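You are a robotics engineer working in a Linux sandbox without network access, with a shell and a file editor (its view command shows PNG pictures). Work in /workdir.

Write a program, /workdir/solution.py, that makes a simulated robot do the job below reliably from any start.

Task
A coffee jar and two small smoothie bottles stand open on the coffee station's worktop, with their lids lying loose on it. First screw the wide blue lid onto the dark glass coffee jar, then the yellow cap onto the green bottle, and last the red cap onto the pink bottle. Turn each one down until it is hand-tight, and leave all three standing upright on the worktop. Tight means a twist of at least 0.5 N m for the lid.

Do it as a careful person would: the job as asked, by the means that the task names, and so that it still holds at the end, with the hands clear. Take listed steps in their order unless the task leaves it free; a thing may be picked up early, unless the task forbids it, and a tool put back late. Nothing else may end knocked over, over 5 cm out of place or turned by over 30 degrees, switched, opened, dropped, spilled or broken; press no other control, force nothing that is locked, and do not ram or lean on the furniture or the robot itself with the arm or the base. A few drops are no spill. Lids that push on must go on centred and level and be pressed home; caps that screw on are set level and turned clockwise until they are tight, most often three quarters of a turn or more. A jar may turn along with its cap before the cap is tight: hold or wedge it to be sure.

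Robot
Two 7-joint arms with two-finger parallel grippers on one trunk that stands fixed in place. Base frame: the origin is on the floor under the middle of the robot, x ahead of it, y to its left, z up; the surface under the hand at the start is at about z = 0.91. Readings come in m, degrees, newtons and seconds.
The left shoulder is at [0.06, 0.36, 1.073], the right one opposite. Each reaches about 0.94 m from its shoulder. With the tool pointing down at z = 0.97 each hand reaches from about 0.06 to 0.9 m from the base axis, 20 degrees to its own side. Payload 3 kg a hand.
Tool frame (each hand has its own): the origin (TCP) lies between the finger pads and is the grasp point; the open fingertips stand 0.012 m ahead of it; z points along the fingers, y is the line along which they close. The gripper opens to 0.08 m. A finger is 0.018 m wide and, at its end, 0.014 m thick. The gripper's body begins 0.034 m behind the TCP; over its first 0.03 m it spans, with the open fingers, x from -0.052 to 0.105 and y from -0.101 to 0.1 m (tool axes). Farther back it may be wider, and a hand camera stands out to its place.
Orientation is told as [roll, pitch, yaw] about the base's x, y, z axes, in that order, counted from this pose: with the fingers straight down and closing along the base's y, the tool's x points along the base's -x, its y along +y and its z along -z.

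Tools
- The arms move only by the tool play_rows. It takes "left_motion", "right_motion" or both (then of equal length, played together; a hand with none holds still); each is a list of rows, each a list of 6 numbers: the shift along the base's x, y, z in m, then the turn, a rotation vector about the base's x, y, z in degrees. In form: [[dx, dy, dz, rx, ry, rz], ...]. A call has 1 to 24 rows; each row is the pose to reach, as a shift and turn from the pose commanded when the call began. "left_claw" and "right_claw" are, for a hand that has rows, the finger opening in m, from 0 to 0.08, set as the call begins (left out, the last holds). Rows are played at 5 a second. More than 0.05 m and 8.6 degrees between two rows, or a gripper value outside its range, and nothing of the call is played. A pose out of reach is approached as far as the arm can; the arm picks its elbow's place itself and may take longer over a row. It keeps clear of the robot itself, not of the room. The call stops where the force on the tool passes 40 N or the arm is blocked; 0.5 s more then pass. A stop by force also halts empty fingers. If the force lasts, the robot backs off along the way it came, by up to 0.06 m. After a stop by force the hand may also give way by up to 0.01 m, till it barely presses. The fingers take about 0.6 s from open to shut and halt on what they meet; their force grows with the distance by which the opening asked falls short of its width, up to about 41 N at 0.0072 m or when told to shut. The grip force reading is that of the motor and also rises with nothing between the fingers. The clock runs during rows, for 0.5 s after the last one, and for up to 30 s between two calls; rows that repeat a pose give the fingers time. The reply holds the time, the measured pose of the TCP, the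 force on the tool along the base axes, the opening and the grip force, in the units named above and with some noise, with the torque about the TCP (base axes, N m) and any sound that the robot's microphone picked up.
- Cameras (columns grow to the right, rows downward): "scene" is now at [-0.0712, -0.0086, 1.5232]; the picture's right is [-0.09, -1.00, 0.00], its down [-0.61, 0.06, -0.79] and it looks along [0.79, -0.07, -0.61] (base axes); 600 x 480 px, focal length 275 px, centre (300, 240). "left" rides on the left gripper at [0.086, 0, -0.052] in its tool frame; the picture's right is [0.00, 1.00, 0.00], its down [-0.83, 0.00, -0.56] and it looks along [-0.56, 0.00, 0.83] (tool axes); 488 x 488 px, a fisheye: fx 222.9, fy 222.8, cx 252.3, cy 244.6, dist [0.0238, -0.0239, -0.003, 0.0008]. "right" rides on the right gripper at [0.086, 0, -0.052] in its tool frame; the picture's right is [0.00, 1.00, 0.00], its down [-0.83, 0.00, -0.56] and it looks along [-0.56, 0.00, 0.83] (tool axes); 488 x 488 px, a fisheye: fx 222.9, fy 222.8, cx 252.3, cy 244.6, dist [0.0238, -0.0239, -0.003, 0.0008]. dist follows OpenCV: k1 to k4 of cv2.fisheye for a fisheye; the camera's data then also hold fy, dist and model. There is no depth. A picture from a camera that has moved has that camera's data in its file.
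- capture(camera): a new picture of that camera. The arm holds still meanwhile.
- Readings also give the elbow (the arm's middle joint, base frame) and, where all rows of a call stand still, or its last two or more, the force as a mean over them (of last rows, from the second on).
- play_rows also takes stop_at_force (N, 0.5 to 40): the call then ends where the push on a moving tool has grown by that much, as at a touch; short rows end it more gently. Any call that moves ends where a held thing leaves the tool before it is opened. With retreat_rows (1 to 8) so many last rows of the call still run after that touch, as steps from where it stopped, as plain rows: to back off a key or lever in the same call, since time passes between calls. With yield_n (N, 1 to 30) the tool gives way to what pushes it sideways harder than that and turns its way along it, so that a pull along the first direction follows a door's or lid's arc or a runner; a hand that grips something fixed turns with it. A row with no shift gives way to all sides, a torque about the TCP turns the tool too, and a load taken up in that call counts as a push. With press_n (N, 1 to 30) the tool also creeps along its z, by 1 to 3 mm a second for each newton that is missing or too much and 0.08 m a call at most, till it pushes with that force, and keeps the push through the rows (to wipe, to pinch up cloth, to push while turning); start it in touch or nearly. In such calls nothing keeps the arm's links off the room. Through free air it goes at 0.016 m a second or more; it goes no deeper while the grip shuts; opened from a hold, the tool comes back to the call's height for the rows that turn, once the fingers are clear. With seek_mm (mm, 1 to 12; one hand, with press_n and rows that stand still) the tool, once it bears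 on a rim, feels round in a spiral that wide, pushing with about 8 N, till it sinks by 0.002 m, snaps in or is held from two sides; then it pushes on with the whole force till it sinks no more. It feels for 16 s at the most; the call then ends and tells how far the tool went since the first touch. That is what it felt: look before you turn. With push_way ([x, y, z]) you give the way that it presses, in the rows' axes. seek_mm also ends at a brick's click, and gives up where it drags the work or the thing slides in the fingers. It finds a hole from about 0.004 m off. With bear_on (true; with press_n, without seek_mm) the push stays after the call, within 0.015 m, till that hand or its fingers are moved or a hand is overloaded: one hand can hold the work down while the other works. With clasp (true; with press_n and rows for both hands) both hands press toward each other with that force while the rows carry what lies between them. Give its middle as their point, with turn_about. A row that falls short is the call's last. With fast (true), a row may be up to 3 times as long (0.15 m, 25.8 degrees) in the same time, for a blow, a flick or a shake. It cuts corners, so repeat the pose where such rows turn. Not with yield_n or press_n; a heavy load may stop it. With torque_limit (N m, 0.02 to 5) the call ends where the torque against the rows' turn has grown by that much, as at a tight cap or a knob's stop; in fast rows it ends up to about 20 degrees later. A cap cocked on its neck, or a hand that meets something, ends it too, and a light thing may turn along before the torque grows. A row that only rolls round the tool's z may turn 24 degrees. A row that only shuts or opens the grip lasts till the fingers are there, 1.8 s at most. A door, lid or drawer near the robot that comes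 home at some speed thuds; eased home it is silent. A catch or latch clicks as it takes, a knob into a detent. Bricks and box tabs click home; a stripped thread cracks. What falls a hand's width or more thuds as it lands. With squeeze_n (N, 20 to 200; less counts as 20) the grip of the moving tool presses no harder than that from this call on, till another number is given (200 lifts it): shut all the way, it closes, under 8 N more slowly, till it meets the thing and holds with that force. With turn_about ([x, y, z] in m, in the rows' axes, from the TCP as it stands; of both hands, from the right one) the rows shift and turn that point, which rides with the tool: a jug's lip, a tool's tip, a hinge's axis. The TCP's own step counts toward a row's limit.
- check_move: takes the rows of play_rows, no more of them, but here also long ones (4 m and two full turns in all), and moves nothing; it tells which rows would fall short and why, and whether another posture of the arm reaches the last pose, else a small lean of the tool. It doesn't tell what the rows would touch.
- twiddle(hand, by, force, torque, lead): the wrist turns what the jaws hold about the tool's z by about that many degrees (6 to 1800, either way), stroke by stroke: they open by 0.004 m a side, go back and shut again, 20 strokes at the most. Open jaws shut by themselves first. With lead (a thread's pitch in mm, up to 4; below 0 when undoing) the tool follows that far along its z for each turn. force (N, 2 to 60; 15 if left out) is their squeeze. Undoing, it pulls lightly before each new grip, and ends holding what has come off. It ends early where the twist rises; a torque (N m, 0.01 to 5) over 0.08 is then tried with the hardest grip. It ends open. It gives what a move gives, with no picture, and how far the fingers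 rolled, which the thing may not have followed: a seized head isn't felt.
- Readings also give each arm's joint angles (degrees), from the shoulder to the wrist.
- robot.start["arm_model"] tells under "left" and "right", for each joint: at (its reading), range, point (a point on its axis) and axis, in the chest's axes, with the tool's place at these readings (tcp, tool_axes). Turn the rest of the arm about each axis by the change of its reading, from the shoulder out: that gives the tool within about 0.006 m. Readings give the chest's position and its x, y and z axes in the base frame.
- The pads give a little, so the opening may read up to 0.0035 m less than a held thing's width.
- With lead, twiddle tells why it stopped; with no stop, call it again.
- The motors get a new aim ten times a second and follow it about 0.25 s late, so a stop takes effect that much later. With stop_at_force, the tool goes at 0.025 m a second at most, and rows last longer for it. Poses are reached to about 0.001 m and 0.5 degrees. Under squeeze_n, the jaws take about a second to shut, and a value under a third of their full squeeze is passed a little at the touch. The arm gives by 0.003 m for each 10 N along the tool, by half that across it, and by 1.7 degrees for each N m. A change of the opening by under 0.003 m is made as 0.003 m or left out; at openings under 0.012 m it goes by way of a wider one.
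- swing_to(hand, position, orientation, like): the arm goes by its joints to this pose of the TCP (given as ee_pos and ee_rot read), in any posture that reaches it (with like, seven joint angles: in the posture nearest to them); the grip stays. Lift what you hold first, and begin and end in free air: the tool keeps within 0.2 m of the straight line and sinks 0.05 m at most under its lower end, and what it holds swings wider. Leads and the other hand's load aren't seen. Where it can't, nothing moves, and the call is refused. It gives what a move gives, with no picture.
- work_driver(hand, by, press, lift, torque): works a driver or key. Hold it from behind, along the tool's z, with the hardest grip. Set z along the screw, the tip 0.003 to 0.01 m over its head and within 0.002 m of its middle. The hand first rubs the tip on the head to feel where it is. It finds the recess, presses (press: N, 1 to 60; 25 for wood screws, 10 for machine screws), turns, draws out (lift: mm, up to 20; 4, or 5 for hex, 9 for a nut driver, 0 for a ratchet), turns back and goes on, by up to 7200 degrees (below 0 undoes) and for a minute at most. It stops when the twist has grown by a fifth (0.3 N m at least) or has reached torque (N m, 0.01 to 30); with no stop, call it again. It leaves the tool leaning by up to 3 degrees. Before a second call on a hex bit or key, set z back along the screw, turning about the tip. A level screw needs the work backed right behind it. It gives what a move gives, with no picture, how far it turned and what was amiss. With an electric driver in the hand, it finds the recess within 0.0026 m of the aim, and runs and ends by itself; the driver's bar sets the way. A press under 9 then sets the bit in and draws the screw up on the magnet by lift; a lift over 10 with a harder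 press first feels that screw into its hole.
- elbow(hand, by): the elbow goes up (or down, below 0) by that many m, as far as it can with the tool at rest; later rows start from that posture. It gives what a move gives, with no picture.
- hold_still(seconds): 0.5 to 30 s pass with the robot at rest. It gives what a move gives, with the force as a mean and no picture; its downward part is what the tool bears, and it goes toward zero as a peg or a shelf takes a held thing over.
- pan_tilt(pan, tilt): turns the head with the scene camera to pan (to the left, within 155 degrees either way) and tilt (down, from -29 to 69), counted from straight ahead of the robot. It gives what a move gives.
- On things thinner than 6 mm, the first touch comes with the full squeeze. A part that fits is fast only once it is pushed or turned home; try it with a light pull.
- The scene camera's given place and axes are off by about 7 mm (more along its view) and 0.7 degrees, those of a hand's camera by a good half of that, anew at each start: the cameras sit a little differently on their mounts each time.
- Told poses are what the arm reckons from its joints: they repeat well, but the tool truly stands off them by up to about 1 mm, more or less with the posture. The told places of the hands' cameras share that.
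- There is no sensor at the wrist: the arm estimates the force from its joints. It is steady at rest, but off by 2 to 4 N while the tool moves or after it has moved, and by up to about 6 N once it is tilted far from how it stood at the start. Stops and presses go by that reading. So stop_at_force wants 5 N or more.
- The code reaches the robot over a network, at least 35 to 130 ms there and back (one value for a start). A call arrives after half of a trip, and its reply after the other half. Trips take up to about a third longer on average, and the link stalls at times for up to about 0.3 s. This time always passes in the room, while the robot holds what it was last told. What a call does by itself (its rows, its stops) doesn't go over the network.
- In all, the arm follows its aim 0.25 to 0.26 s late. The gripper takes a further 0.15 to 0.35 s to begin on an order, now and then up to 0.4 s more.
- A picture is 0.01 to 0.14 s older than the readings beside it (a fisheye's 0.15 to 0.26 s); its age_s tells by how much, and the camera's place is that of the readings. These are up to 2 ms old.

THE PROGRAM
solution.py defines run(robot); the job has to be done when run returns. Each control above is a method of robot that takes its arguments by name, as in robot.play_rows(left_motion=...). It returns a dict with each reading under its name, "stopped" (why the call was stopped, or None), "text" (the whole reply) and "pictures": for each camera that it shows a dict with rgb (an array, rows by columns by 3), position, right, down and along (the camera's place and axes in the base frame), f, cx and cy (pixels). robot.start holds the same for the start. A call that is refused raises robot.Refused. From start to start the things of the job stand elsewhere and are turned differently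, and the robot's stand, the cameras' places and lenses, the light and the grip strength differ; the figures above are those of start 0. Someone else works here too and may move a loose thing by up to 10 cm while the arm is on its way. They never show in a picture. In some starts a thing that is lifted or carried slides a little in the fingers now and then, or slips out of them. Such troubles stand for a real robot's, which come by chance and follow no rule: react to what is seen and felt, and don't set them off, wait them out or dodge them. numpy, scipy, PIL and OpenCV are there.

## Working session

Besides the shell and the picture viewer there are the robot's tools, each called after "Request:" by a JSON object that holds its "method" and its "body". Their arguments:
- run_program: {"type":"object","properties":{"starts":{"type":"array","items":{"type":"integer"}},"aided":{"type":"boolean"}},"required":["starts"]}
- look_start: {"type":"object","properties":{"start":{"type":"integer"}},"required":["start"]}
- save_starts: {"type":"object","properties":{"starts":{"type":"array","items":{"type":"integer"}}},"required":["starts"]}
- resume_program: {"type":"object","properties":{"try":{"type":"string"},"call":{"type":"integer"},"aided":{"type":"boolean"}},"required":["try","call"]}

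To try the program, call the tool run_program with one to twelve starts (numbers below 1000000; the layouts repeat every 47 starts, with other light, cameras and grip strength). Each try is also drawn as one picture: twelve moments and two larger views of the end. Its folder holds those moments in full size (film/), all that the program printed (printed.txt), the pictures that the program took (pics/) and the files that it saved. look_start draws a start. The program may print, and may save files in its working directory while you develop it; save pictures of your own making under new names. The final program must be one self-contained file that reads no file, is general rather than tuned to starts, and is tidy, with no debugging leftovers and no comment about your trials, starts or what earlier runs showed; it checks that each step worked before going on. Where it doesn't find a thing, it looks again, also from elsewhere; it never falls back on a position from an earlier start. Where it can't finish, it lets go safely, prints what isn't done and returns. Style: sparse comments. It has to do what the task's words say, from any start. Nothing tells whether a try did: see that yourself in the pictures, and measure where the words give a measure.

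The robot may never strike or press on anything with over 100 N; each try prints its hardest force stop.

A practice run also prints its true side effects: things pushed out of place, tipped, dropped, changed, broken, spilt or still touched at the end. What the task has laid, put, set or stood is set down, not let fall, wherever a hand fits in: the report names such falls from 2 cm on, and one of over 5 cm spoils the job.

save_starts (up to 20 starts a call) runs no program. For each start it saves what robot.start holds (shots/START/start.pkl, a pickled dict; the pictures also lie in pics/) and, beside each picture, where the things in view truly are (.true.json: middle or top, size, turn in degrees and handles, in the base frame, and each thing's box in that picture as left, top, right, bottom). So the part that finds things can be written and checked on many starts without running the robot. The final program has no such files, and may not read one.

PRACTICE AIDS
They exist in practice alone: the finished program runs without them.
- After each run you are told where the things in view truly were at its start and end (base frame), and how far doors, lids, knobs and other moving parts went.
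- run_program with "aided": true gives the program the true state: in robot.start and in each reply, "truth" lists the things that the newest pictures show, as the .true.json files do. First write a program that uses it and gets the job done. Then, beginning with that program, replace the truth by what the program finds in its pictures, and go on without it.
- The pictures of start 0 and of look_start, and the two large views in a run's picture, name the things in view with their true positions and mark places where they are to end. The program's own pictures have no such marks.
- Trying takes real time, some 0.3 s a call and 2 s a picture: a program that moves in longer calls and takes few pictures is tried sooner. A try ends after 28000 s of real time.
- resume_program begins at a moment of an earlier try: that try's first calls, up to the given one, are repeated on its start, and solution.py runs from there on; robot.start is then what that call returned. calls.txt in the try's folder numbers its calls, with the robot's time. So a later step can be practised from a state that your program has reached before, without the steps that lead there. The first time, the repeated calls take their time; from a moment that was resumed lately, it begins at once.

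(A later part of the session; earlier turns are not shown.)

```bash
cd /workdir && cat dev/p_1view.py dev/p_3eyes.py
```

```text
CELL = 0.002
GRID_X, GRID_Y = np.meshgrid(np.arange(0.36, 1.1, CELL), np.arange(-0.6, 0.6, CELL), indexing="ij")
GRID = np.dstack([GRID_X, GRID_Y])
CORNER = GRID[0, 0]


def blur(image, sigma):
    return cv2.GaussianBlur(np.asarray(image, np.float32), (0, 0), sigma)


def pick(image, column, row, outside=0.0):
    """Samples an image at fractional pixels, given in arrays of any shape."""
    flat = [np.asarray(a, np.float32).reshape(-1, a.shape[-1]) for a in (column, row)]
    values = cv2.remap(image, *flat, cv2.INTER_LINEAR, borderMode=cv2.BORDER_CONSTANT, borderValue=outside)
    return values.reshape(column.shape + image.shape[2:])


def on_map(layer, xy, outside=0.0):
    cells = (np.atleast_2d(xy) - CORNER) / CELL
    return pick(np.asarray(layer, np.float32), cells[..., 1], cells[..., 0], outside)


def likeness(a, b, sigma=3.0):
    """Local correlation of two grain images."""
    return blur(a * b, sigma) / np.sqrt((blur(a * a, sigma) + 4e-4) * (blur(b * b, sigma) + 4e-4))


class View:
    """A picture of a hand camera. The mount holds that camera's six corrections."""

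    def __init__(self, picture, mount, hand):
        self.data, self.mount = picture, mount
        self.rgb = np.asarray(picture["rgb"], np.float32)
        self.told = np.array([picture["right"], picture["down"], picture["along"]], float)
        self.lens = np.array([picture["f"], picture["fy"]], float)
        self.centre = np.array([picture["cx"], picture["cy"]], float)
        rows, columns = np.indices(self.rgb.shape[:2])
        self.clear = (np.hypot(columns - self.centre[0], rows - self.centre[1]) < 0.485 * len(rows)).astype(np.float32)
        palm = np.column_stack(self.pixels(hand.pos + [[0.036, y, -0.034] for y in np.linspace(-0.3, 0.3, 99)] @ hand.rot.T))
        self.clear[rows > np.interp(columns, *palm.T)] = 0
        inner = hand.width / 2 - 0.003
        for side in (1, -1):
            finger = spanned((-0.013, 0.013, inner, inner + 0.022, 0.015), (-0.016, 0.02, inner, inner + 0.05, -0.034))
            self.clear *= 1 - self.cover(hand.pos + finger * [1, side, 1] @ hand.rot.T)
        if hand.gripping:
            ring = (hand.width / 2 + 0.004) * unit(np.arange(0, 360, 20))
            self.clear *= 1 - self.cover(hand.pos + np.array([np.c_[ring, np.full(18, z)] for z in (-0.012, 0.022)]) @ hand.rot.T)

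    def pose(self, mount=None):
        mount = self.mount if mount is None else mount
        return self.data["position"] + mount[3:] @ self.told, turn(mount[:3]) @ self.told

    @property
    def eye(self):
        return self.pose()[0]

    def bend(self, angle):
        return angle * np.polyval([*self.data["dist"][::-1], 1], angle * angle)

    def pixels(self, points):
        eye, axes = self.pose()
        local = (points - eye) @ axes.T
        radius = np.hypot(local[..., 0], local[..., 1]) + 1e-9
        angle = np.arctan2(radius, local[..., 2])
        scale = np.where(angle < 1.4, self.bend(angle), angle) / radius
        return (self.centre[0] + self.lens[0] * scale * local[..., 0],
                self.centre[1] + self.lens[1] * scale * local[..., 1])

    def sample(self, image, points):
        return pick(image, *self.pixels(points))

    def cover(self, points):
        """The pixels of the convex body spanned by the points."""
        corners = np.round(np.column_stack(self.pixels(points.reshape(-1, 3)))).astype(np.int32)
        return cv2.fillConvexPoly(np.zeros(self.rgb.shape[:2], np.float32), cv2.convexHull(corners), 1.0)

    def grain(self):
        """The picture laid onto the worktop's plane: its fine texture, and where that counts."""
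        points, height = above(GRID, 0), self.eye[2] - TOP
        columns, rows = self.pixels(points)
        grey = np.log(pick(blur(self.rgb.mean(axis=2), float(np.clip(0.16 / height, 0.5, 1.5))), columns, rows) + 8)
        valid = (pick(self.clear, columns, rows) > 0.99) & (norm(points - self.eye) ** 2 < 1.25 * height)
        fine, coarse = (blur(grey * valid, sigma) / (blur(valid, sigma) + 1e-6) for sigma in (0.9, 2.8))
        return np.clip(fine - coarse, -0.1, 0.1) * valid, valid


def match_patches(a, b, search):
    """Map places of the patches of a, and where each is found in b."""
    half, pairs = 10, []
    both = cv2.erode((a[1] & b[1]).astype(np.uint8), np.ones((2 * half + 1,) * 2, np.uint8))
    edge = half + search
    for i in range(edge, len(both) - edge, 18):
        for j in edge + 18 * np.flatnonzero(both[i, edge:-edge:18]):
            patch = a[0][i - half:i + half + 1, j - half:j + half + 1]
            if cv2.cornerMinEigenVal(patch, 15)[half, half] < 1e-4:
                continue
            fit = cv2.matchTemplate(b[0][i - edge:i + edge + 1, j - edge:j + edge + 1], patch, cv2.TM_CCOEFF_NORMED)
            _, best, _, (v, u) = cv2.minMaxLoc(fit)
            if best > 0.7 and 0 < u < 2 * search and 0 < v < 2 * search:
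                lines = fit[u - 1:u + 2, v], fit[u, v - 1:v + 2]
                fine = [0.5 * (low - high) / (low + high - 2 * mid - 1e-9) for low, mid, high in lines]
                pairs.append([GRID[i, j], GRID[i, j] + CELL * (np.array([u, v]) - search + fine)])
    return np.array(pairs).reshape(-1, 2, 2)


def calibrate(views, mounts):
    """Corrects the two mounts in place so that all views agree on the worktop."""
    owners = [int(view.mount is mounts[1]) for view in views]
    for search, scale in ((10, 0.003), (3, 0.0008)):
        grains, rays, seen_by = [view.grain() for view in views], [], []
        for both in itertools.combinations(range(len(views)), 2):
            pairs = above(match_patches(grains[both[0]], grains[both[1]], search), 0)
            rays.append(np.stack([(pairs[:, k] - views[n].eye) @ views[n].pose()[1].T for k, n in enumerate(both)], axis=1))
            seen_by.append(np.tile(both, (len(pairs), 1)))
        rays, seen_by = np.concatenate(rays), np.concatenate(seen_by)
        if len(rays) < 100:
            raise Setback("the pictures show too little of the worktop")

        def misfit(x):
            poses = [view.pose(x.reshape(2, 6)[k]) for view, k in zip(views, owners)]
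            eyes, axes = (np.array(part)[seen_by] for part in zip(*poses))
            ways = np.einsum("nki,nkij->nkj", rays, axes)
            hits = eyes[..., :2] + ways[..., :2] * ((TOP - eyes[..., 2]) / ways[..., 2])[..., None]
            return np.r_[(hits[:, 0] - hits[:, 1]).ravel() / scale, x / spread]

        spread = np.tile(np.repeat([1, 0.01], 3), 2)
        mounts[0][:], mounts[1][:] = least_squares(misfit, np.ravel(mounts), loss="cauchy", x_scale=spread, max_nfev=25).x.reshape(2, 6)
    calibrate.res = misfit(np.ravel(mounts))[:-12] * scale #D


# x, y to the hand's own side, height, yaw to its own side, lean
SURVEY = ((0.64, 0.33, 0.32, -70, 0), (0.69, 0.17, 0.30, -100, 0), (0.66, 0.07, 0.28, 25, 0),
          (0.50, 0.06, 0.29, 0, 15), (0.54, 0.26, 0.33, -10, -20))
SURVEY_SHIFTS = ((0, 0), (-0.03, 0.04), (-0.02, -0.04))
RUN = 8


def ramp(values, low, high):
    return np.clip((values - low) / (high - low), 0, 1).astype(np.float32)


def disc(outer, inner=-1.0):
    distance = STEP * np.hypot(*np.indices((41, 41)) - 20)
    kernel = np.float32((distance <= outer) & (distance > inner))
    return kernel / kernel.sum()


def square(reach, step):
    line = np.arange(-reach, reach + step / 2, step)
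    return np.array(list(itertools.product(line, line, [0])))


def contour(view, thing):
    """Points a pixel apart on the thing's outline as the view sees it, and the way outward at each."""
    heights = np.linspace(0, thing.height, 60)
    radii = np.interp(heights, *np.transpose(thing.shape.profile))
    scale = 1 / (1 - heights / (view.eye[2] - TOP))
    middles, ways = (thing.xy - view.eye[:2]) * scale[:, None], unit(np.arange(0, 360, 2))
    shadows = middles[:, None] + (radii * scale)[:, None, None] * ways
    rim = (radii * scale - norm(shadows[:, :, None] - middles)).max(axis=-1) < 1e-5
    i, j = np.array(np.nonzero(rim))[:, np.argsort(np.arctan2(*(shadows[rim] - middles[30]).T))]
    points = above(thing.xy + radii[i, None] * ways[j], heights[i])
    length = np.cumsum(np.minimum(norm(np.diff(np.column_stack(view.pixels(points)), axis=0)), 3))
    even = np.searchsorted(length, np.arange(max(1, length[-1] // RUN) * RUN))
    return points[even], np.c_[ways[j[even]], 0 * even]


def unhidden(view, others):
    return view.clear * np.prod([1 - view.cover(contour(view, other)[0]) for other in others], axis=0, dtype=np.float32)


def nearer(view, thing, others):
    return [other for other in others if norm(other.xy - view.eye[:2]) < norm(thing.xy - view.eye[:2])]


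def outline_evidence(view, thing, shifts, others):
    """How well the picture shows the thing's outline, for each shift of the thing."""
    def project(points):
        return np.stack(view.pixels(points), axis=-1)

    def at(image, pixels):
        return pick(image, pixels[..., 0], pixels[..., 1])

    points, ways = contour(view, thing)
    base, pixels = project(points), project(points + shifts[:, None])
    along, outward = project(points + 0.001 * np.cross(ways, UP)) - base, project(points + 0.001 * ways) - base
    along /= norm(along)[:, None]
    across = along[:, ::-1] * [1, -1]
    millimetre = across * (np.sign((outward * across).sum(axis=1)) * norm(outward))[:, None]
    counts = at(cv2.erode(unhidden(view, nearer(view, thing, others)), np.ones((9, 9))), base[None])[0] > 0.99
    colour, grey = np.log(blur(view.rgb, 0.8) + 12), np.log(blur(view.rgb.mean(axis=2), 0.8) + 10)

    # a step in colour, steady along the outline
    steps = (at(colour, pixels + across) - at(colour, pixels - across)).reshape(len(shifts), -1, RUN, 3).mean(axis=2)
    strength = np.hypot(steps.mean(axis=2), 2 * norm(steps - steps.mean(axis=2, keepdims=True)))
    score = np.repeat(np.sqrt(strength + 0.05), RUN, axis=1)
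    # lines that run with the outline, on it and just inside
    gx, gy = cv2.Sobel(grey, -1, 1, 0) / 8, cv2.Sobel(grey, -1, 0, 1) / 8
    lines = np.dstack([gx * gx - gy * gy, 2 * gx * gy]) / (gx * gx + gy * gy + 9e-4)[..., None]
    doubled = np.c_[across[:, 0] ** 2 - across[:, 1] ** 2, 2 * across[:, 0] * across[:, 1]]
    score += sum((at(lines, pixels - k * millimetre) * doubled).sum(axis=2) for k in range(4)) / 4
    # the worktop's speckle outside and none inside
    for k in (1, 2, 3, 4, 5, -1, -2, -3, -4, -5):
        beside = pixels + k * millimetre
        score += np.sign(k) * np.log(abs(at(grey, beside + 1.5 * along) - at(grey, beside - 1.5 * along)) + 0.04) / 5
    return (score * counts).sum(axis=1)


def refine(views, thing, others, reach):
    """Moves the thing, within that reach, to where its outline fits the views best."""
    views = sorted(views, key=lambda view: norm(view.eye - above(thing.xy, thing.height)))[:8]
    for shifts in (square(reach, 0.0015), square(0.002, 0.0004)):
        score = sum(outline_evidence(view, thing, shifts, others) for view in views)
        thing.xy = thing.xy + shifts[np.argmax(score), :2]


def hollowness(view, cap):
    """How much darker the cap's upper side is inside than at its rim, white glare aside."""
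    light = np.log(np.ptp((blur(view.rgb, 0.7) / 255) ** 2.2, axis=2) + 1e-3) / 2.2
    radii = cap.radius - np.arange(0.001, 0.013, 0.0005)
    rings = view.sample(light, above(cap.xy + radii[:, None, None] * unit(np.arange(0, 360, 3)), cap.height))
    sectors = rings.reshape(len(radii), -1, 10).mean(axis=2)
    return np.median((np.maximum.accumulate(sectors) - sectors)[5:].max(axis=0))


class Chart:
    """The worktop as several views show it: its grain, its front edge and how high things on it may be."""

    def __init__(self, views):
        grains, valid = (np.array(part, np.float32) for part in zip(*[view.grain() for view in views]))
        weights = valid
        for _ in range(3):
            total, count = (grains * weights).sum(axis=0), weights.sum(axis=0)
            alike = valid * [likeness(grain, (total - grain * weight) / (count - weight + 0.2))
                             for grain, weight in zip(grains, weights)]
            weights = np.clip((alike - 0.3) / 0.5, 0.02, 1) * valid
        self.grain = total / (count + 0.2)
        speckle = cv2.cornerMinEigenVal(self.grain, 11)
        speckled = speckle > 0.3 * np.median(speckle[count > 2])
        bare = [self.plain(view, fit) & speckled for view, fit in zip(views, alike)]
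        self.known = np.any(bare, axis=0)
        middle = abs(GRID_Y[0]) < 0.3
        self.edge = np.median(GRID_X[np.argmax(blur(self.known, 3)[:, middle] > 0.5, axis=0), 0])
        self.heights = np.full(GRID_X.shape, 0.3, np.float32)
        for height in np.r_[LEVELS[:0:-1], 0.09, 0.05, 0]:
            free = sum(on_map(ground, view.eye[:2] + (GRID - view.eye[:2]) / (1 - height / (view.eye[2] - TOP)))
                       for view, ground in zip(views, bare)) > 0.5
            self.heights[free] = np.minimum(self.heights[free], height)
        self.heights = cv2.medianBlur(self.heights, 5)

    @staticmethod
    def plain(view, alike):
        """Where the view shows the bare worktop."""
        colour = np.log(blur(view.sample(view.rgb, above(GRID, 0)), 3) + 4)
        colour -= np.median(colour[alike >= min(0.75, alike.max())], axis=0)
        light = colour.mean(axis=2, keepdims=True)
        return (alike > 0.6) & (norm(colour - light) < 0.2) & (light[..., 0] < 0.6)

    def tinted(self, view, tint):
        """How much each pixel has that colour."""
        points = above(GRID[self.known][None, ::20], 0)
        seen = view.sample(view.clear, points) > 0.99
        light = np.median(view.sample(blur(view.rgb, 3), points)[seen], axis=0).max()
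        hue, saturation, value = cv2.split(cv2.cvtColor(blur(view.rgb, 1.0) + 2, cv2.COLOR_RGB2HSV))
        return (ramp(tint.spread - abs((hue - tint.hue + 180) % 360 - 180), -3, 3)
                * ramp(saturation - tint.saturation, -0.07, 0.07) * ramp(tint.brightness - value / light, -0.12, 0.12))

    def spot(self, views, thing, height, others):
        """Where the thing's colour best forms a disc at that height: (score, place)."""
        points, score, count = above(PLAN, height), 0, 1
        inside, around = disc(0.88 * thing.radius), disc(thing.radius + 0.02, thing.radius + 0.004)
        for view in views:
            counts = view.sample(unhidden(view, others), points) * (norm(points - view.eye) < 0.65)
            score += cv2.filter2D(counts * view.sample(self.tinted(view, thing.tint), points), -1, inside - 0.6 * around)
            count += cv2.filter2D(counts, -1, inside)
        score = score / count * (PLAN[..., 0] > self.edge)
        if thing.tint is DARK:
            tall = np.float32(self.heights[::2, ::2] > 0.06)
            score *= 2.5 * np.clip(cv2.filter2D(tall, -1, disc(0.032) - disc(0.07, 0.05)), 0, 1)
        self.second = (score * (norm(PLAN - PLAN.reshape(-1, 2)[score.argmax()]) > 0.05)).max() #D
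        return score.max(), PLAN.reshape(-1, 2)[score.argmax()]

    def shares(self, view, thing, others):
        """The shares of the thing's silhouette that have its colour, and that show the worktop instead."""
        inside = cv2.erode(view.cover(contour(view, thing)[0]), np.ones((5, 5))) * unhidden(view, nearer(view, thing, others))
        tint = thing.cap.tint if isinstance(thing, Vessel) and thing.capped else thing.tint
        tint = tint._replace(saturation=min(tint.saturation, 0.25))  # glare makes it pale
        grain, valid = view.grain()
        known = (view.sample(inside, above(GRID, 0)) > 0.99) & valid & self.known
        return ((inside * self.tinted(view, tint)).sum() / (inside.sum() + 1),
                (likeness(grain, self.grain)[known] > 0.6).sum() / (known.sum() + 200))

    def hull(self, things):
        """How high everything but the things may be."""
        hull = self.heights.copy()
        for thing in things:
            hull[norm(GRID - thing.xy) < thing.radius + 0.012] = 0
        depth, round_brush = GRID_X - self.edge, cv2.getStructuringElement(cv2.MORPH_ELLIPSE, (17, 17))
        # rims and bellies stand out over worktop that shows bare
        large = cv2.morphologyEx(np.uint8((hull > 0) & (depth > 0.004)), cv2.MORPH_OPEN, round_brush)
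        hull = np.maximum(cv2.dilate(hull, np.ones((3, 3))), 0.025 * cv2.dilate(large, round_brush))
        hull = np.minimum(hull, np.where(depth < 0.27, 0.11, 0.3))
        return np.where(depth < 0.004, 0.001, hull)


class Eyes:
    """Keeps the things' places and the map of the worktop up to date."""

    def __init__(self, robot, hands, vessels):
        self.robot, self.hands, self.vessels = robot, hands, vessels
        self.mounts = {hand: np.zeros(6) for hand in hands}
        self.first = [View(robot.start["pictures"][hand.name], self.mounts[hand], hand) for hand in hands]
        self.shifts = itertools.cycle(SURVEY_SHIFTS)
        self.chart, self.hull, self.edge, self.missed = None, None, 0.5, {}

    def look(self, hand):
        hand.readings.update(self.robot.hold_still(seconds=0.5))
        return View(self.robot.capture(camera=hand.name)["pictures"][hand.name], self.mounts[hand], hand)

    def survey(self):
        """Looks over the worktop with each hand in turn and finds all things anew."""
        views, self.first, shift = self.first, [], next(self.shifts)
        for hand in self.hands:
            for x, y, height, yaw, lean in SURVEY:
                place = (np.array([x, y]) + shift) * [1, hand.side]
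                if hand.go(above(place, height), downward(hand.side * yaw, lean), step=0.045):
                    raise Setback(f"the {hand.name} hand was stopped while it looked around")
                views.append(self.look(hand))
            if not hand.go(hand.rest, TOOL_DOWN, step=0.045):
                hand.relax()
        if self.chart is None:
            calibrate(views, list(self.mounts.values()))
        self.chart = Chart(views)
        self.edge, found = self.chart.edge, []
        for vessel in self.vessels[::-1]:
            capped = self.chart.spot(views, vessel.cap, vessel.kind.shut.tiers[-1][1], [])[0] > 0.45
            vessel.shape = vessel.kind.shut if capped else vessel.kind.open
            if not capped:
                vessel.turned, vessel.tight = 0, False
            self.find(views, vessel, vessel.cap if capped else vessel, vessel.height if capped else 0.075, found)
            found.append(vessel)
        for vessel in self.vessels:
            if not vessel.capped:
                self.find(views, vessel.cap, vessel.cap, vessel.cap.height, found)
        self.hull = self.chart.hull(standing(self.vessels))

    def find(self, views, thing, mark, height, others):
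        """Finds the thing by the colour of the mark, which shows at that height."""
        score, thing.xy = self.chart.spot(views, mark, height, others)
        self.L(thing, score) #D
        if score < 0.33:
            raise Setback(f"the {thing.name} is not in sight")
        refine(views, thing, others, 0.009 if isinstance(mark, Cap) else 0.024)

    def others(self, thing):
        return [other for other in standing(self.vessels) if other is not thing]

    def sighting(self, view, thing):
        """The thing as the view shows it, if that is near its known place."""
        seen = thing.at(thing.xy)
        refine([view], seen, self.others(thing), 0.036)
        colour, bare = self.chart.shares(view, seen, self.others(thing))
        self.L(thing, 'sight', 1000 * (seen.xy - thing.xy), colour, bare, hollowness(view, seen) if isinstance(thing, Cap) else 0.0) #D
        if norm(seen.xy - thing.xy) < 0.012 and bare < 0.15 and colour > (0.5 if isinstance(thing, Cap) else 0.04):
            return seen
        return None

    def confirm(self, hand, thing):
        """Where the thing is, from one view or if need be a second; no vessel in sight may have gone."""
        for rise in (0, 0.05):
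            if rise:
                hand.go(hand.pos + rise * UP)
            view = self.look(hand)
            seen = self.sighting(view, thing)
            gone = [vessel for vessel in self.vessels if vessel is not thing and self.chart.shares(view, vessel, [])[1] > 0.3]
            gone = [other for other in gone + [thing] * (seen is None) if not self.found_again(other)]
            if not gone:
                if isinstance(thing, Cap) and view.eye[2] > TOP + 0.2:
                    thing.upside_down = hollowness(view, seen or thing) > 0.1
                return (seen or thing).xy
        self.missed.update({other: other.xy for other in gone})
        raise Setback(f"the {gone[0].name} is not where it was")

    def found_again(self, thing):
        """Whether the survey that followed on missing the thing showed it at that very place."""
        return thing in self.missed and norm(self.missed[thing] - thing.xy) < 0.005

    def axis_of(self, hand, cap):
        """With the camera straight over the cap: the way its axis points if it stands on its edge, else None."""
        view, points = self.look(hand), square(0.06, 0.001) + above(cap.xy, cap.radius)
        coloured = self.chart.tinted(view, cap.tint) * unhidden(view, nearer(view, cap, self.others(cap)))
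        points = points[view.sample(coloured, points[None])[0] > 0.5, :2]
        if len(points) < 200:
            return None
        spreads, ways = np.linalg.eigh(np.cov(points.T))
        self.L(cap, 'axis', len(points), 1000 * (points.mean(axis=0) - cap.xy), spreads[0] / spreads[1], ways[:, 0]) #D
        if spreads[0] > 0.55 * spreads[1]:
            return None
        cap.xy = points.mean(axis=0)
        return ways[:, 0]

    def pinpoint(self, hand, vessel):
        """Fixes the vessel's place from three sides, with the hand over it."""
        views = []
        for yaw in hand.side * np.array([45, -30, -105]):
            hand.go(hand.pos, downward(yaw))
            views.append(self.look(hand))
        refine(views, vessel, self.others(vessel), 0.009)
```

```bash
cd /workdir && cat dev/p_2plan.py dev/d_log.py dev/x15.py dev/build.py; ls runs | tail -30
```

```text
STEP = 2 * CELL
PLAN = GRID[::2, ::2]
LEVELS = np.array([0.002, 0.015, 0.026, 0.07, 0.11, 0.125, 0.152, 0.167, 0.2, 0.24])
SPAN = 52
LIFT = 0.006
Route = namedtuple("Route", "hand rot outline costs before")
Carry = namedtuple("Carry", "thing hand rot path")
Plan = namedtuple("Plan", "cost carry turner holder yaw sweeps")


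def cell(xy):
    return tuple(np.clip(np.round((xy - CORNER) / STEP).astype(int), 0, np.array(PLAN.shape[:2]) - 1))


def halo(gap):
    """The price of coming that near to a thing."""
    return np.where(gap < 0.002, 30, 3 * np.clip(1 - (gap - 0.002) / 0.018, 0, 1) ** 2).astype(np.float32)


def astray(thing, xy):
    """The price of leaving the thing there, and not where it stood."""
    return 4000 * np.clip(norm(xy - thing.home) - 0.015, 0, None)


def spread(layer, kernel):
    return np.maximum(cv2.filter2D(layer, -1, kernel, borderType=cv2.BORDER_REPLICATE), 0)


def outline(parts):
    """For each level, the ground covered by what reaches down to it; the TCP is over the middle."""
    kernels = np.zeros((len(LEVELS), 2 * SPAN + 1, 2 * SPAN + 1), np.float32)
    for kernel, height in zip(kernels, LEVELS):
        for points in parts:
            low = points[points[:, 2] < height + 0.005]
            if len(low):
                cv2.fillConvexPoly(kernel, cv2.convexHull(np.round(low[:, 1::-1] / STEP).astype(np.int32) + SPAN), 1.0)
    return kernels


def posed(rot, height, opening):
    return [points @ rot.T + UP * height for points in gripper(opening)]


def wide(shape):
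    """The opening with which the fingers come down round a thing."""
    return min(OPEN, shape.width + 0.028)


def grip_height(shape, rot):
    return max(shape.grip, 0.0138 + 0.009 * norm(rot[:2, 2]))


def travel_height(rot):
    return 0.197 - min(points[:, 2].min() for points in posed(rot, 0, OPEN))


class Planner:
    """Chooses grips, places and paths from the things' places and a map of how high the rest may be."""

    def __init__(self, hands, things, hull, edge):
        self.hands, self.things, self.edge = hands, things, edge
        self.rest = np.array([blur(hull[::2, ::2] > below, 1.0) for below in np.r_[0, LEVELS[:-1]]])
        self.near = {thing: self.around(thing) for thing in things}
        self.holding = outline([points - [back, 0, 0] for points in posed(level(0), HOLD_HEIGHT, OPEN)
                                for back in (0.006, 0.06, 0.12)])
        self.turning = outline([points for yaw in range(-90, 91, 15) for points in posed(downward(yaw), 0.146, OPEN)])

    @staticmethod
    def around(thing):
        distance = norm(PLAN - thing.xy)
        radii = [next((radius for radius, top in thing.shape.tiers if top > below), -1) for below in np.r_[0, LEVELS[:-1]]]
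        return np.array([halo(distance - radius) for radius in radii])

    def layers(self, absent):
        return self.rest + sum(self.near[thing] for thing in self.things if thing not in absent)

    @staticmethod
    def risk(layers, kernels):
        return np.max([spread(layer, kernel) for layer, kernel in zip(layers, kernels) if kernel.any()], axis=0)

    @staticmethod
    def window(layers, xy):
        i, j = cell(xy)
        return np.pad(layers, ((0, 0), (SPAN, SPAN), (SPAN, SPAN)), "edge")[:, i:i + 2 * SPAN + 1, j:j + 2 * SPAN + 1]

    @staticmethod
    def in_way(thing, kernels, path):
        """For each place of the thing, its risk to an outline that moves along the path."""
        marks = np.zeros(PLAN.shape[:2], np.float32)
        marks[tuple(np.transpose([cell(xy) for xy in path]))] = 1
        distance = STEP * np.hypot(*np.indices((33, 33)) - 16)
        swept = [spread(marks, kernels[np.searchsorted(LEVELS, top)][::-1, ::-1].copy()) > 0.5 for _, top in thing.shape.tiers]
        return np.max([spread(np.float32(ground), halo(distance - radius))
                       for ground, (radius, _) in zip(swept, thing.shape.tiers)], axis=0)

    @staticmethod
    def reaches(hand, xy, rot, height):
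        slack = [hand.chain.slack(above(xy, z), rot) for z in (height, travel_height(rot))]
        return np.minimum(*slack) > 0.008

    def grips(self, hand, thing, layers, leans):
        """Grips from above, as (cost, yaw, lean, outline), best first."""
        window, found = self.window(layers, thing.xy), []
        for yaw, lean in itertools.product(-hand.side * np.arange(-60, 121, 15), leans):
            rot = downward(yaw, lean)
            height = grip_height(thing.shape, rot)
            if self.reaches(hand, thing.xy, rot, height):
                kernels = outline(posed(rot, height, wide(thing.shape)))
                cost = 3 * (window * kernels).sum(axis=(1, 2)).max() + 0.2 * lean + 0.03 * abs(yaw)
                found.append((cost, yaw, lean, kernels))
        return sorted(found, key=lambda grip: grip[0])

    def routes(self, thing, absent):
        """The cost of carrying the thing to each place, for the best grips of both hands."""
        layers, found = self.layers([thing, *absent]), []
        disc = np.c_[thing.radius * unit(np.arange(0, 360, 10)), np.zeros(36)]
        for hand in self.hands:
            grips = self.grips(hand, thing, layers, (0, 10, 20, 30, 40) if thing.height > 0.1 else (0, 10, 20))
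            upright = [grip for grip in grips if grip[2] < grips[0][2] or abs(grip[1] - grips[0][1]) > 40]
            for cost, yaw, lean, _ in grips[:1] + upright[:1]:
                rot = downward(yaw, lean)
                height = grip_height(thing.shape, rot)
                kernels = outline(posed(rot, height, wide(thing.shape)) + [disc])
                risk = self.risk(layers, kernels) + 1e4 * ~self.reaches(hand, PLAN, rot, height)
                costs, before = cheapest(risk, cell(thing.xy))
                found.append(Route(hand, rot, kernels, cost + costs + 3 * risk, before))
        return found

    @staticmethod
    def carry(thing, route, goal):
        path = [np.ravel_multi_index(goal, PLAN.shape[:2])]
        while route.before[path[-1]] >= 0:
            path.append(route.before[path[-1]])
        return Carry(thing, route.hand, route.rot, PLAN.reshape(-1, 2)[path[::-1]])

    def work(self, vessel, cap, absent):
        """The best way to close the vessel if the absent things were not there."""
        layers, routes = self.layers([vessel, *absent]), self.routes(vessel, absent)
        if not routes:
            return Plan(np.inf, *[None] * 5)
        depth = PLAN[..., 0] - self.edge
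        room = (3 * self.risk(layers[1:], self.holding[1:]) + 3 * self.risk(layers, self.turning)
                + 2e3 * np.clip(0.062 - depth, 0, None) + 1e4 * ((depth < 0.05) | (depth > 0.115)))
        fetch = np.min([route.costs for route in routes], axis=0)
        fetch[cell(vessel.xy)] = -20
        best = Plan(np.inf, *[None] * 5)
        for turner, holder in itertools.permutations(self.hands):
            able = (self.reaches(turner, PLAN, TOOL_DOWN, 0.15) & (holder.side * PLAN[..., 1] < 0.12)
                    & (holder.chain.slack(above(PLAN, HOLD_HEIGHT), level(0)) > 0.04))
            picks = self.grips(turner, cap, self.layers([vessel, cap, *absent]), [0])
            for cost, yaw, _, kernels in picks if cap in self.things and cap not in absent else [(0, 0, 0, 0 * self.turning)]:
                total = fetch + room + 1e4 * ~able + cost + 3 * self.in_way(vessel, kernels, [cap.xy])
                spot = np.unravel_index(np.argmin(total), total.shape)
                if total[spot] < best.cost:
                    route = min(routes, key=lambda route: route.costs[spot])
                    carry = self.carry(vessel, route, spot)
                    sweeps = [(route.outline, carry.path), (self.holding, carry.path[-1:]),
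                              (self.turning, carry.path[-1:]), (kernels, [cap.xy])]
                    best = Plan(total[spot], carry, turner, holder, yaw, sweeps)
        return best

    def clear_away(self, thing, plan, cap):
        """The cost and the carry that take the thing out of the plan's way."""
        depth = PLAN[..., 0] - self.edge
        price = 3 * sum(self.in_way(thing, kernels, path) for kernels, path in plan.sweeps) + 1e4 * (depth < 0.055)
        price += 400 * np.clip(0.16 - depth if thing.height > 0.1 else depth - 0.08, 0, None)
        for other in self.things:
            if other is not thing:
                price += 600 * np.clip(0.12 - norm(PLAN - other.xy), 0, None)
        if thing is cap:
            vessel, layers, picks = plan.carry.thing, self.layers([plan.carry.thing, cap]), []
            layers = layers + self.around(vessel.at(plan.carry.path[-1]))
            for yaw in -plan.turner.side * np.arange(-45, 121, 45):
                picks.append(self.risk(layers, outline(posed(downward(yaw), cap.shape.grip, wide(cap.shape)))))
            price += 3 * np.min(picks, axis=0) + 1e4 * ~self.reaches(plan.turner, PLAN, TOOL_DOWN, cap.shape.grip)
        if isinstance(thing, Vessel) and thing.tight and thing.home is not None:
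            price += np.minimum(astray(thing, PLAN), 150)
        return self.best_carry(thing, price)

    def best_carry(self, thing, price):
        """The cost and the carry to the best place, each place having its price."""
        options = [(np.inf, None)]
        for route in self.routes(thing, []):
            total = route.costs + price
            spot = np.unravel_index(np.argmin(total), total.shape)
            options.append((total[spot], self.carry(thing, route, spot)))
        return min(options, key=lambda option: option[0])

    def resting_place(self, hand, cap):
        """A free place near the middle where the hand can lay the cap down."""
        depth = PLAN[..., 0] - self.edge
        risk = self.risk(self.layers([cap]), outline(posed(TOOL_DOWN, cap.shape.grip, OPEN)))
        price = 3 * risk + 20 * abs(PLAN[..., 1]) + 100 * abs(depth - 0.09)
        price += 1e4 * ((depth < 0.055) | ~self.reaches(hand, PLAN, TOOL_DOWN, cap.shape.grip))
        return PLAN.reshape(-1, 2)[price.argmin()]

    def nudge(self, hand, cap, axis):
        """The safest push that tips a cap off its edge: the tool's attitude, and from where to where it goes."""
        layers, height, options = self.layers([cap]), 1.6 * cap.radius + 0.012, []
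        for way, yaw in itertools.product((axis, -axis), -hand.side * np.arange(-60, 121, 15)):
            *ends, landing = cap.xy + np.outer([-0.05, 0.01, 0.075], way)
            kernels = outline(posed(downward(yaw), height, 0.0))
            cost = sum((self.window(layers, xy) * kernels).sum(axis=(1, 2)).max() for xy in ends)
            cost += 50 * layers[0][cell(landing)] + 0.03 * abs(yaw) + 1e4 * ~self.reaches(hand, ends[0], downward(yaw), height)
            options.append((cost, downward(yaw), *above(ends, height)))
        return min(options, key=lambda option: option[0])[1:]

    def put(self, thing, xy):
        thing.xy = xy
        self.near[thing] = self.around(thing)

    def make_room(self, plan, absent):
        """The cost of the work once the absent things are cleared away, and the first of these carries."""
        vessel, places, total, carries = plan.carry.thing, [thing.xy for thing in absent], 0, []
        for _ in absent:
            left = [thing for thing in absent if thing not in [carry.thing for carry in carries]]
            cost, carry = min((self.clear_away(thing, plan, vessel.cap) for thing in left), key=lambda option: option[0])
            total += 150 + cost
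            if carry:
                carries.append(carry)
                self.put(carry.thing, carry.path[-1])
        total += self.work(vessel, vessel.cap, []).cost
        for thing, xy in zip(absent, places):
            self.put(thing, xy)
        return total, carries[0] if carries else None

    def next_step(self, vessel):
        """A plan for closing the vessel, and the carry that must first make room for it, if any."""
        plan = self.work(vessel, vessel.cap, [])
        best = (plan.cost, plan, None)
        others = [thing for thing in self.things if thing is not vessel]
        for count in (1, 2):
            for absent in itertools.combinations(others, count):
                if best[0] < 200 * count:
                    break
                plan = self.work(vessel, vessel.cap, absent)
                if plan.cost + 180 * count < best[0]:
                    cost, carry = self.make_room(plan, absent)
                    best = min(best, (cost, plan, carry), key=lambda option: option[0])
        print("   plan", vessel.name, round(best[0]), best[2] and (best[2].thing.name, best[2].path[-1].round(3))) #D
        if best[0] > 5000:
            raise Setback(f"no safe way to close the {vessel.name} was found")
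        return best[1:]

    def homeward(self, vessels):
        """The least cost of putting the vessels back, and the carry with which that begins, if any."""
        best = (sum(astray(vessel, vessel.xy) for vessel in vessels), None)
        for vessel in vessels:
            xy = vessel.xy
            if norm(xy - vessel.home) < 0.035:
                continue
            cost, carry = self.best_carry(vessel, astray(vessel, PLAN) + 1e4 * (PLAN[..., 0] < self.edge + 0.045))
            if carry and norm(carry.path[-1] - xy) > 0.02:
                self.put(vessel, carry.path[-1])
                cost += self.homeward([other for other in vessels if other is not vessel])[0]
                self.put(vessel, xy)
                best = min(best, (cost, carry), key=lambda option: option[0])
        return best


def cheapest(risk, start):
    """Path costs from the start to every cell, and each cell's forerunner."""
    index = np.arange(risk.size).reshape(risk.shape)
    links = [(index[:-1], index[1:], 1), (index[:, :-1], index[:, 1:], 1),
             (index[:-1, :-1], index[1:, 1:], 1.414), (index[:-1, 1:], index[1:, :-1], 1.414)]
    a, b, length = (np.concatenate([np.broadcast_to(link[k], link[0].shape).ravel() for link in links]) for k in range(3))
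    weights = length * (0.3 + 0.25 * (risk.ravel()[a] + risk.ravel()[b]))
    costs, before = dijkstra(sparse.csr_matrix((weights, (a, b)), (risk.size,) * 2), directed=False,
                             indices=index[start], return_predecessors=True)
    return costs.reshape(risk.shape), before


import pickle
KINDS = ('lid', 'coffee jar', 'smoothie bottle')
def _T(self, tag, hand, thing):
    o = ''
    if 'truth' in hand.readings and TRUTH(tag):
        T = [t for t in hand.robot.capture(camera=hand.name).get('truth') or [] if t['name'] in KINDS]
        o = ' '.join('%s%s y%d t%d' % (t['name'][0], np.round(1000 * (t['centre'] - hand.pos), 1), t['yaw'], t['tilt']) for t in T if norm(t['centre'][:2] - hand.pos[:2]) < 0.03)
    print('%4.0f %s %s %s p%s F%s w%.1f/%.0f %s' % (hand.readings['t'], hand.name[0], thing.name[:3], tag, np.round(hand.pos * 1000, 1), hand.read('force'), hand.width * 1000, hand.read('grasp_force'), o))
Job.T = _T
TRUTH = lambda tag: tag.split()[0] in ('carried', 'pinpoint', 'over', 'laid', 'holds', 'tight', 'took', 'x')
np.set_printoptions(suppress=True, linewidth=200, formatter={'float': lambda v: '%g' % round(v, 4)})
Job.L = lambda self, text: print(text, end=' ')
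Eyes.L = lambda self, thing, *a: print('     eyes', self.count, thing.name[:3], (thing.xy * 1000).round(1), *[np.round(v, 2) if not isinstance(v, str) else v for v in a], '' if len(a) > 1 else 'second %.2f' % self.chart.second)
Eyes.count = -1
def _look(self, hand):
    hand.readings.update(self.robot.hold_still(seconds=0.5))
    r = self.robot.capture(camera=hand.name); pic = r['pictures'][hand.name]; self.count += 1
    rd = {k: v for k, v in hand.readings.items() if k not in ('pictures', 'arm_model', 'truth', 'text')}; rd['claw'] = hand.claw
    with open('looks.pkl', 'ab') as f:
        pickle.dump(dict(cam=hand.name, pic={**pic, 'rgb': cv2.imencode('.png', pic['rgb'])[1]}, truth=r.get('truth'), rd=rd, mount=self.mounts[hand].copy(), things=[(t.name, tuple(t.shape), t.xy) for t in standing(self.vessels)]), f)
    return View(pic, self.mounts[hand], hand)
Eyes.look = _look
_log, _print = open('log.txt', 'w'), print
def print(*a, **k):
    _print(*a, **k, file=_log, flush=True)
    if str(a[0]).startswith(('Looking again', 'Not done', 'The hands')): _print(' '.join(map(str, a))[:150])
_play = Hand.play
def play(self, rows, claw=None, **o):
    r = _play(self, rows, claw, **o)
    if r and 'stop_at_force' not in o: print('   STOP', self.name, round(self.readings['t']), np.round(self.pos * 1000), r[:200], self.read('force'))
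    return r
Hand.play = play
_run = run
def run(robot):
    import traceback, time
    try:
        _run(robot)
    except Exception as e:
        tb = traceback.extract_tb(e.__traceback__)
        print(traceback.format_exc())
        _print('CRASH', repr(e)[:200], [(f.name, f.lineno) for f in tb][-5:])

def _run(robot):
    key = int(robot.start['left_ee_pos'][0] * 1e4)
    job = Job(robot); v = job.vessels[key % 3]; rng = np.random.default_rng(key)
    def seat(hand, vessel, rim):
        T = [t for t in robot.capture(camera=hand.name)['truth'] if t['name'] == 'lid' and norm(t['centre'] - hand.pos) < .04]
        print('SEAT', round(hand.readings['t']), [t['tilt'] for t in T])
        for _ in range(99):
            xy = np.array([job.eyes.edge + rng.uniform(0.08, 0.14), np.clip(hand.side * rng.uniform(-0.12, 0.27), -0.27, 0.17)])
            if min(norm(xy - t.xy) for t in job.vessels) > 0.06: break
        rot = downward(-hand.side * rng.uniform(0, 60), rng.uniform(20, 60))
        job.travel(hand, xy, rot); hand.grip(OPEN); hand.claw = 0; hand.readings.update(robot.hold_still(seconds=2)); hand.claw = OPEN
        T = [t for t in robot.capture(camera=hand.name)['truth'] if t['name'] == 'lid']
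        print('DROP', (xy * 1000).round(), [((np.array(t['centre']) * 1000).round().tolist(), t['tilt']) for t in T])
        raise Setback('test drop')
    job.seat = seat; n = 0
    while job.hands[0].readings['t'] < 1250 and n < 5:
        try:
            job.withdraw(); job.eyes.survey(); job.close(v)
        except Setback as e:
            print('  Again:', e); n = 0 if str(e) == 'test drop' else n + 1
    job.withdraw()
import sys,re
mode=sys.argv[1]
parts={'aided':['p_0head','p_1view','p_2plan','truthmap','d_trutheyes','p_4job','d_log'],
       'dev':['p_0head','p_1view','p_2plan','p_3eyes','p_4job','d_log'],
       'final':['p_0head','p_1view','p_2plan','p_3eyes','p_4job']}[mode]+sys.argv[2:]
s=''.join(open(f'/workdir/dev/{p}.py').read() for p in parts)
if mode=='final': s=''.join(l for l in s.splitlines(True) if not l.rstrip().endswith('#D'))
compile(s,'solution.py','exec'); open('/workdir/solution.py','w').write(s); print(len(s.splitlines()),'lines')
044_start45
044_start46
044_start6
045_start2
046_start42
047_start2
048_start42
049_start0
049_start10
049_start12
049_start13
049_start14
049_start16
049_start2
049_start4
049_start7
049_start9
050_start2
051_start1
051_start15
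051_start17
051_start18
051_start19
051_start20
051_start21
051_start23
051_start26
051_start3
051_start5
051_start9
```

```bash
cd /workdir && for s in 26 15 20 21 1 17 23; do echo "== $s"; grep -v "hop\|^  *eyes.*second" runs/051_start$s/log.txt | grep -n -B3 -m1 "fell short" | cut -c1-230; grep "eyes.*second" runs/051_start$s/log.txt | tail -6 | cut -c1-80; done
```

```text
== 26
17-SEAT 183 [0]
18-DROP [720 -250] [([680.0, -90.0, 917.0], 0), ([852.0, -114.0, 923.0], 180), ([680.0, 100.0, 917.0], 0)]
19-  Again: test drop
20:  Again: the right hand was stopped: the arm fell short
     eyes 68 pin [800 172] 0.59 second 0.26
     eyes 68 gre [776 52] 0.62 second 0.12
     eyes 68 cof [692 -16] 0.55 second 0.18
     eyes 68 blu [844 -112] 0.78 second 0.15
     eyes 68 yel [676 -88] 0.83 second 0.08
     eyes 68 red [676 100] 0.73 second 0.01
== 15
13-SEAT 144 [1]
14-DROP [681 -188] [([640.0, -270.0, 923.0], 0), ([775.0, -91.0, 917.0], 0), ([630.0, 50.0, 917.0], 0)]
15-  Again: test drop
16:  Again: the right hand was stopped: the arm fell short
     eyes 67 pin [784 76] 0.63 second 0.17
     eyes 67 gre [628 -36] 0.57 second 0.12
     eyes 67 cof [848 -216] 0.55 second 0.24
     eyes 67 blu [640 -268] 0.82 second 0.17
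     eyes 67 yel [772 -92] 0.83 second 0.11
     eyes 67 red [632 52] 0.69 second 0.04
== 20
13-SEAT 132 [0]
14-DROP [720 -136] [([690.0, -220.0, 923.0], 0), ([837.0, -118.0, 917.0], 180), ([680.0, 100.0, 917.0], 0)]
15-  Again: test drop
16:  Again: the right hand was stopped: the arm fell short
     eyes 67 pin [856 180] 0.59 second 0.25
     eyes 67 gre [684 20] 0.55 second 0.13
     eyes 67 cof [884 -192] 0.56 second 0.21
     eyes 67 blu [688 -220] 0.82 second 0.16
     eyes 67 yel [836 -116] 0.8 second 0.06
     eyes 67 red [680 100] 0.75 second 0.01
== 21
43-SEAT 365 [0]
44-DROP [701 170] [([630.0, 100.0, 917.0], 0), ([818.0, 124.0, 917.0], 180)]
45-  Again: test drop
46:  Again: the left hand was stopped: the arm fell short
     eyes 89 pin [808 224] 0.6 second 0.22
     eyes 89 gre [628 -36] 0.58 second 0.08
     eyes 89 cof [780 -176] 0.63 second 0.21
     eyes 89 blu [640 -216] 0.78 second 0.10
     eyes 89 yel [816 124] 0.79 second 0.08
     eyes 89 red [632 100] 0.74 second 0.02
== 1
19- 220 r red took p[681.1 50.1 923.6] F[-3 1 -1.4] w39.8/20 l[-0.1 -0.1 -5.6] y90 t0
20-   STOP right 223 [682 51 1113] stopped in row 6 (right hand): the held thing left the tool; the commanded pose is now the measured one [-1.3 1.7 0.8]
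21-  Again: the right hand was stopped: stopped in row 6 (right hand): the held thing left the tool; the commanded pose is now the measured one
22:  Again: the left hand was stopped: the arm fell short
     eyes 58 pin [680 -80] 0.58 second 0.13
     eyes 58 gre [800 -176] 0.62 second 0.12
     eyes 58 cof [852 -284] 0.68 second 0.25
     eyes 58 blu [688 -272] 0.8 second 0.15
     eyes 58 yel [680 -140] 0.83 second 0.07
     eyes 58 red [800 4] 0.8 second 0.07
== 17
16-SEAT 269 [0]
17-DROP [657 13] [([763.0, 6.0, 917.0], 180), ([630.0, -140.0, 917.0], 0), ([640.0, -270.0, 923.0], 0)]
18-  Again: test drop
19:  Again: the left hand was stopped: the arm fell short
     eyes 78 pin [628 -76] 0.62 second 0.13
     eyes 78 gre [740 -72] 0.6 second 0.11
     eyes 78 cof [736 -176] 0.79 second 0.19
     eyes 78 blu [640 -268] 0.74 second 0.14
     eyes 78 yel [628 -140] 0.8 second 0.08
     eyes 78 red [760 8] 0.81 second 0.02
== 23
55-SEAT 628 [1]
56-DROP [610 56] [([702.0, -4.0, 917.0], 180), ([580.0, -140.0, 917.0], 0), ([590.0, -270.0, 923.0], 0)]
57-  Again: test drop
58:  Again: the right hand was stopped: the arm fell short
     eyes 107 pin [568 -80] 0.59 second 0.10
     eyes 107 gre [740 168] 0.6 second 0.13
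     eyes 107 cof [700 -188] 0.69 second 0.19
     eyes 107 blu [588 -268] 0.7 second 0.10
     eyes 107 yel [580 -140] 0.79 second 0.08
     eyes 107 red [700 -4] 0.8 second 0.09
```

```bash
cd /workdir && for s in 19 18; do echo "== $s"; grep -n -B22 -m1 "not in sight" runs/051_start$s/log.txt | cut -c1-200; done; cat dev/lk.py
```

```text
== 19
31- 302 r gre took p[656.5 -36.4 1055.7] F[-1 -0.1 -1.6] w33.5/32 s[-0.5 -0.6 -71.7] y-90 t0
32--2.5 -2.9 -2.1 -3.9 -3.2 -2.6 -2.4 -3.2 -2.7 -3.0 -2.9  318 r gre carried p[748 -111.9 1055.6] F[-0.7 0.3 -0.6] w61.6/0 s[0 -0.1 -71.6] y-89 t0
33-   plan coffee jar 1134 ('pink bottle', array([0.756, 0.152]))
34-     eyes 30 pin [754.6 129.1] sight [0.8 -0.4] 0.58 0.0 0.0 
35- 361 l pin took p[755.1 128.9 1055.6] F[-0.9 -0.3 0.5] w34.5/33 s[-0.1 0.1 -71.6] y-70 t0
36--4.2 -3.2 -3.3  367 l pin carried p[756 151.9 1055.7] F[-1 0.2 -0.5] w62.4/0 s[1 0.1 -71.7] y-70 t0
37-   plan coffee jar 917 None
38-     eyes 31 cof [611.9 114.9] sight [-1.5 0.8] 0.28 0.01 0.0 
39- 405 l cof took p[610.3 115.4 1062.3] F[-1.3 -1.3 1.3] w59.2/32 c[1.7 0.6 -70.3] y7 t0
40--7.1 -6.9 -6.7 -6.9 -7.2 -7.6  414 l cof carried p[612.3 169 1062.4] F[-0.6 0.3 0.2] w80.0/0 c[1.7 0 -71.4] y7 t0
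41-   plan coffee jar 312 None
42-     eyes 32 cof [612 168] sight [1.1 0] 0.18 0.02 0.0 
43- 433 l cof pinpoint [613.8 168.8] p[611.7 167.3 1119] F[0.8 0.7 0.1] w80.0/0 c[2.3 1.7 -128] y7 t0
44-     eyes 36 blu [712.7 62.5] sight [0.8 0.8] 1.0 0.0 0.21 
45-     eyes 37 blu [713.5 63.3] sight [0.4 0.4] 0.69 0.01 0.58 
46- 456 l blu took p[714 63.5 923.6] F[-0.2 -0.2 0.1] w64.6/19 l[0 -0.5 -0.6] y-163 t180
47-  Again: the blue lid lay upside down
48-     eyes 47 pin [768 156] 0.64 second 0.18
49-     eyes 47 gre [752 -116] 0.65 second 0.27
50-     eyes 47 cof [620 180] 0.51 second 0.22
51-     eyes 47 blu [636 -140] 0.84 second 0.15
52-     eyes 47 yel [884 516] 0.14 second 0.14
53:  Again: the yellow cap is not in sight
== 18
29-     eyes 28 yel [804.1 -264] axis 1081 [1.37 -0.25] 0.77 [-0.8 0.6] 
30-   plan green bottle 856 ('coffee jar', array([0.832, -0.068]))
31-     eyes 29 cof [854.6 -213] sight [-4.4 -0.4] 0.13 0.01 0.0 
32- 238 r cof took p[849.9 -213.6 1062.2] F[0.8 0.7 -1.7] w57.6/43 c[3.1 0.6 -70.2] y135 t0
33--3.1 -3.3 -3.6 -3.5 -3.8 -3.7 -4.3 -3.3 -5.3 -5.9 -3.9 -4.1 -4.0 -3.2 -3.8 -3.4 -2.5 -3.8 -4.1  263 r cof carried p[831.3 -67.6 1062.1] F[-0.2 0.7 -0.2] w79.7/0 c[2.7 0.6 -71.1] y135 t0
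34-   plan green bottle 662 None
35-     eyes 30 gre [679.3 5.5] sight [0.7 0.7] 0.44 0.03 0.0 
36- 302 l gre took p[679.5 5.1 1056] F[1.3 0.1 1.5] w33.4/44 s[-0.5 -0.1 -72] y-178 t0
37--2.2 -3.9 -4.1 -1.6 -3.1  311 l gre carried p[679.3 -39.6 1055.6] F[-0.9 -1.7 1.7] w62.4/0 s[-0.3 0.6 -71.6] y-179 t0
38-   plan green bottle 639 None
39-     eyes 31 gre [680 -40] sight [-0.4 1.9] 0.51 0.0 0.0 
40- 348 r gre pinpoint [679.6 -38.1] p[679.5 -40.2 1119.1] F[1.5 1.2 0.2] w79.7/0 s[-0.5 1.2 -135.1] y-179 t0
41-     eyes 35 yel [804.1 -264] sight [-1.9 -2.2] 1.0 0.0 0.21 
42-     eyes 36 yel [802.2 -266.2] sight [1.1 0.4] 0.86 0.0 0.75 
43- 374 r yel took p[803.3 -266.1 924.1] F[2.4 0.1 1.5] w39.8/21 l[-1.3 2.1 -6.1] y152 t180
44-  Again: the yellow cap lay upside down
45-     eyes 46 pin [764 120] 0.64 second 0.22
46-     eyes 46 gre [680 -40] 0.56 second 0.12
47-     eyes 46 cof [840 -72] 0.95 second 0.20
48-     eyes 46 blu [684 -220] 0.82 second 0.16
49-     eyes 46 yel [668 116] 0.86 second 0.12
50-     eyes 46 red [680 92] 0.26 second 0.02
51:  Again: the red cap is not in sight
exec(open('/workdir/dev/vt.py').read())
for f in ('p_2plan','p_3eyes'): exec(open(f'/workdir/dev/{f}.py').read())
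def looks(d):
    V=[]
    with open(d+'/looks.pkl','rb') as f:
        while True:
            try: v=pickle.load(f)
            except EOFError: break
            v['pic']['rgb']=cv2.imdecode(v['pic']['rgb'],1)
            w=View(v['pic'],v['mount'],FakeHand(v['rd'],v['cam'])); w.rd,w.truth,w.cam,w.things=v['rd'],v['truth'],v['cam'],v['things']; w.pos=np.array(v['rd'][v['cam']+'_ee_pos']); V.append(w)
    return V
def crop(v,p,half=60,sc=2):
    c=np.round(v.pixels(np.array(p))).astype(int); im=np.pad(v.rgb,((half,half),(half,half),(0,0)))
    return cv2.resize(gam(im[c[1]:c[1]+2*half,c[0]:c[0]+2*half]),None,fx=sc,fy=sc,interpolation=cv2.INTER_CUBIC)
```

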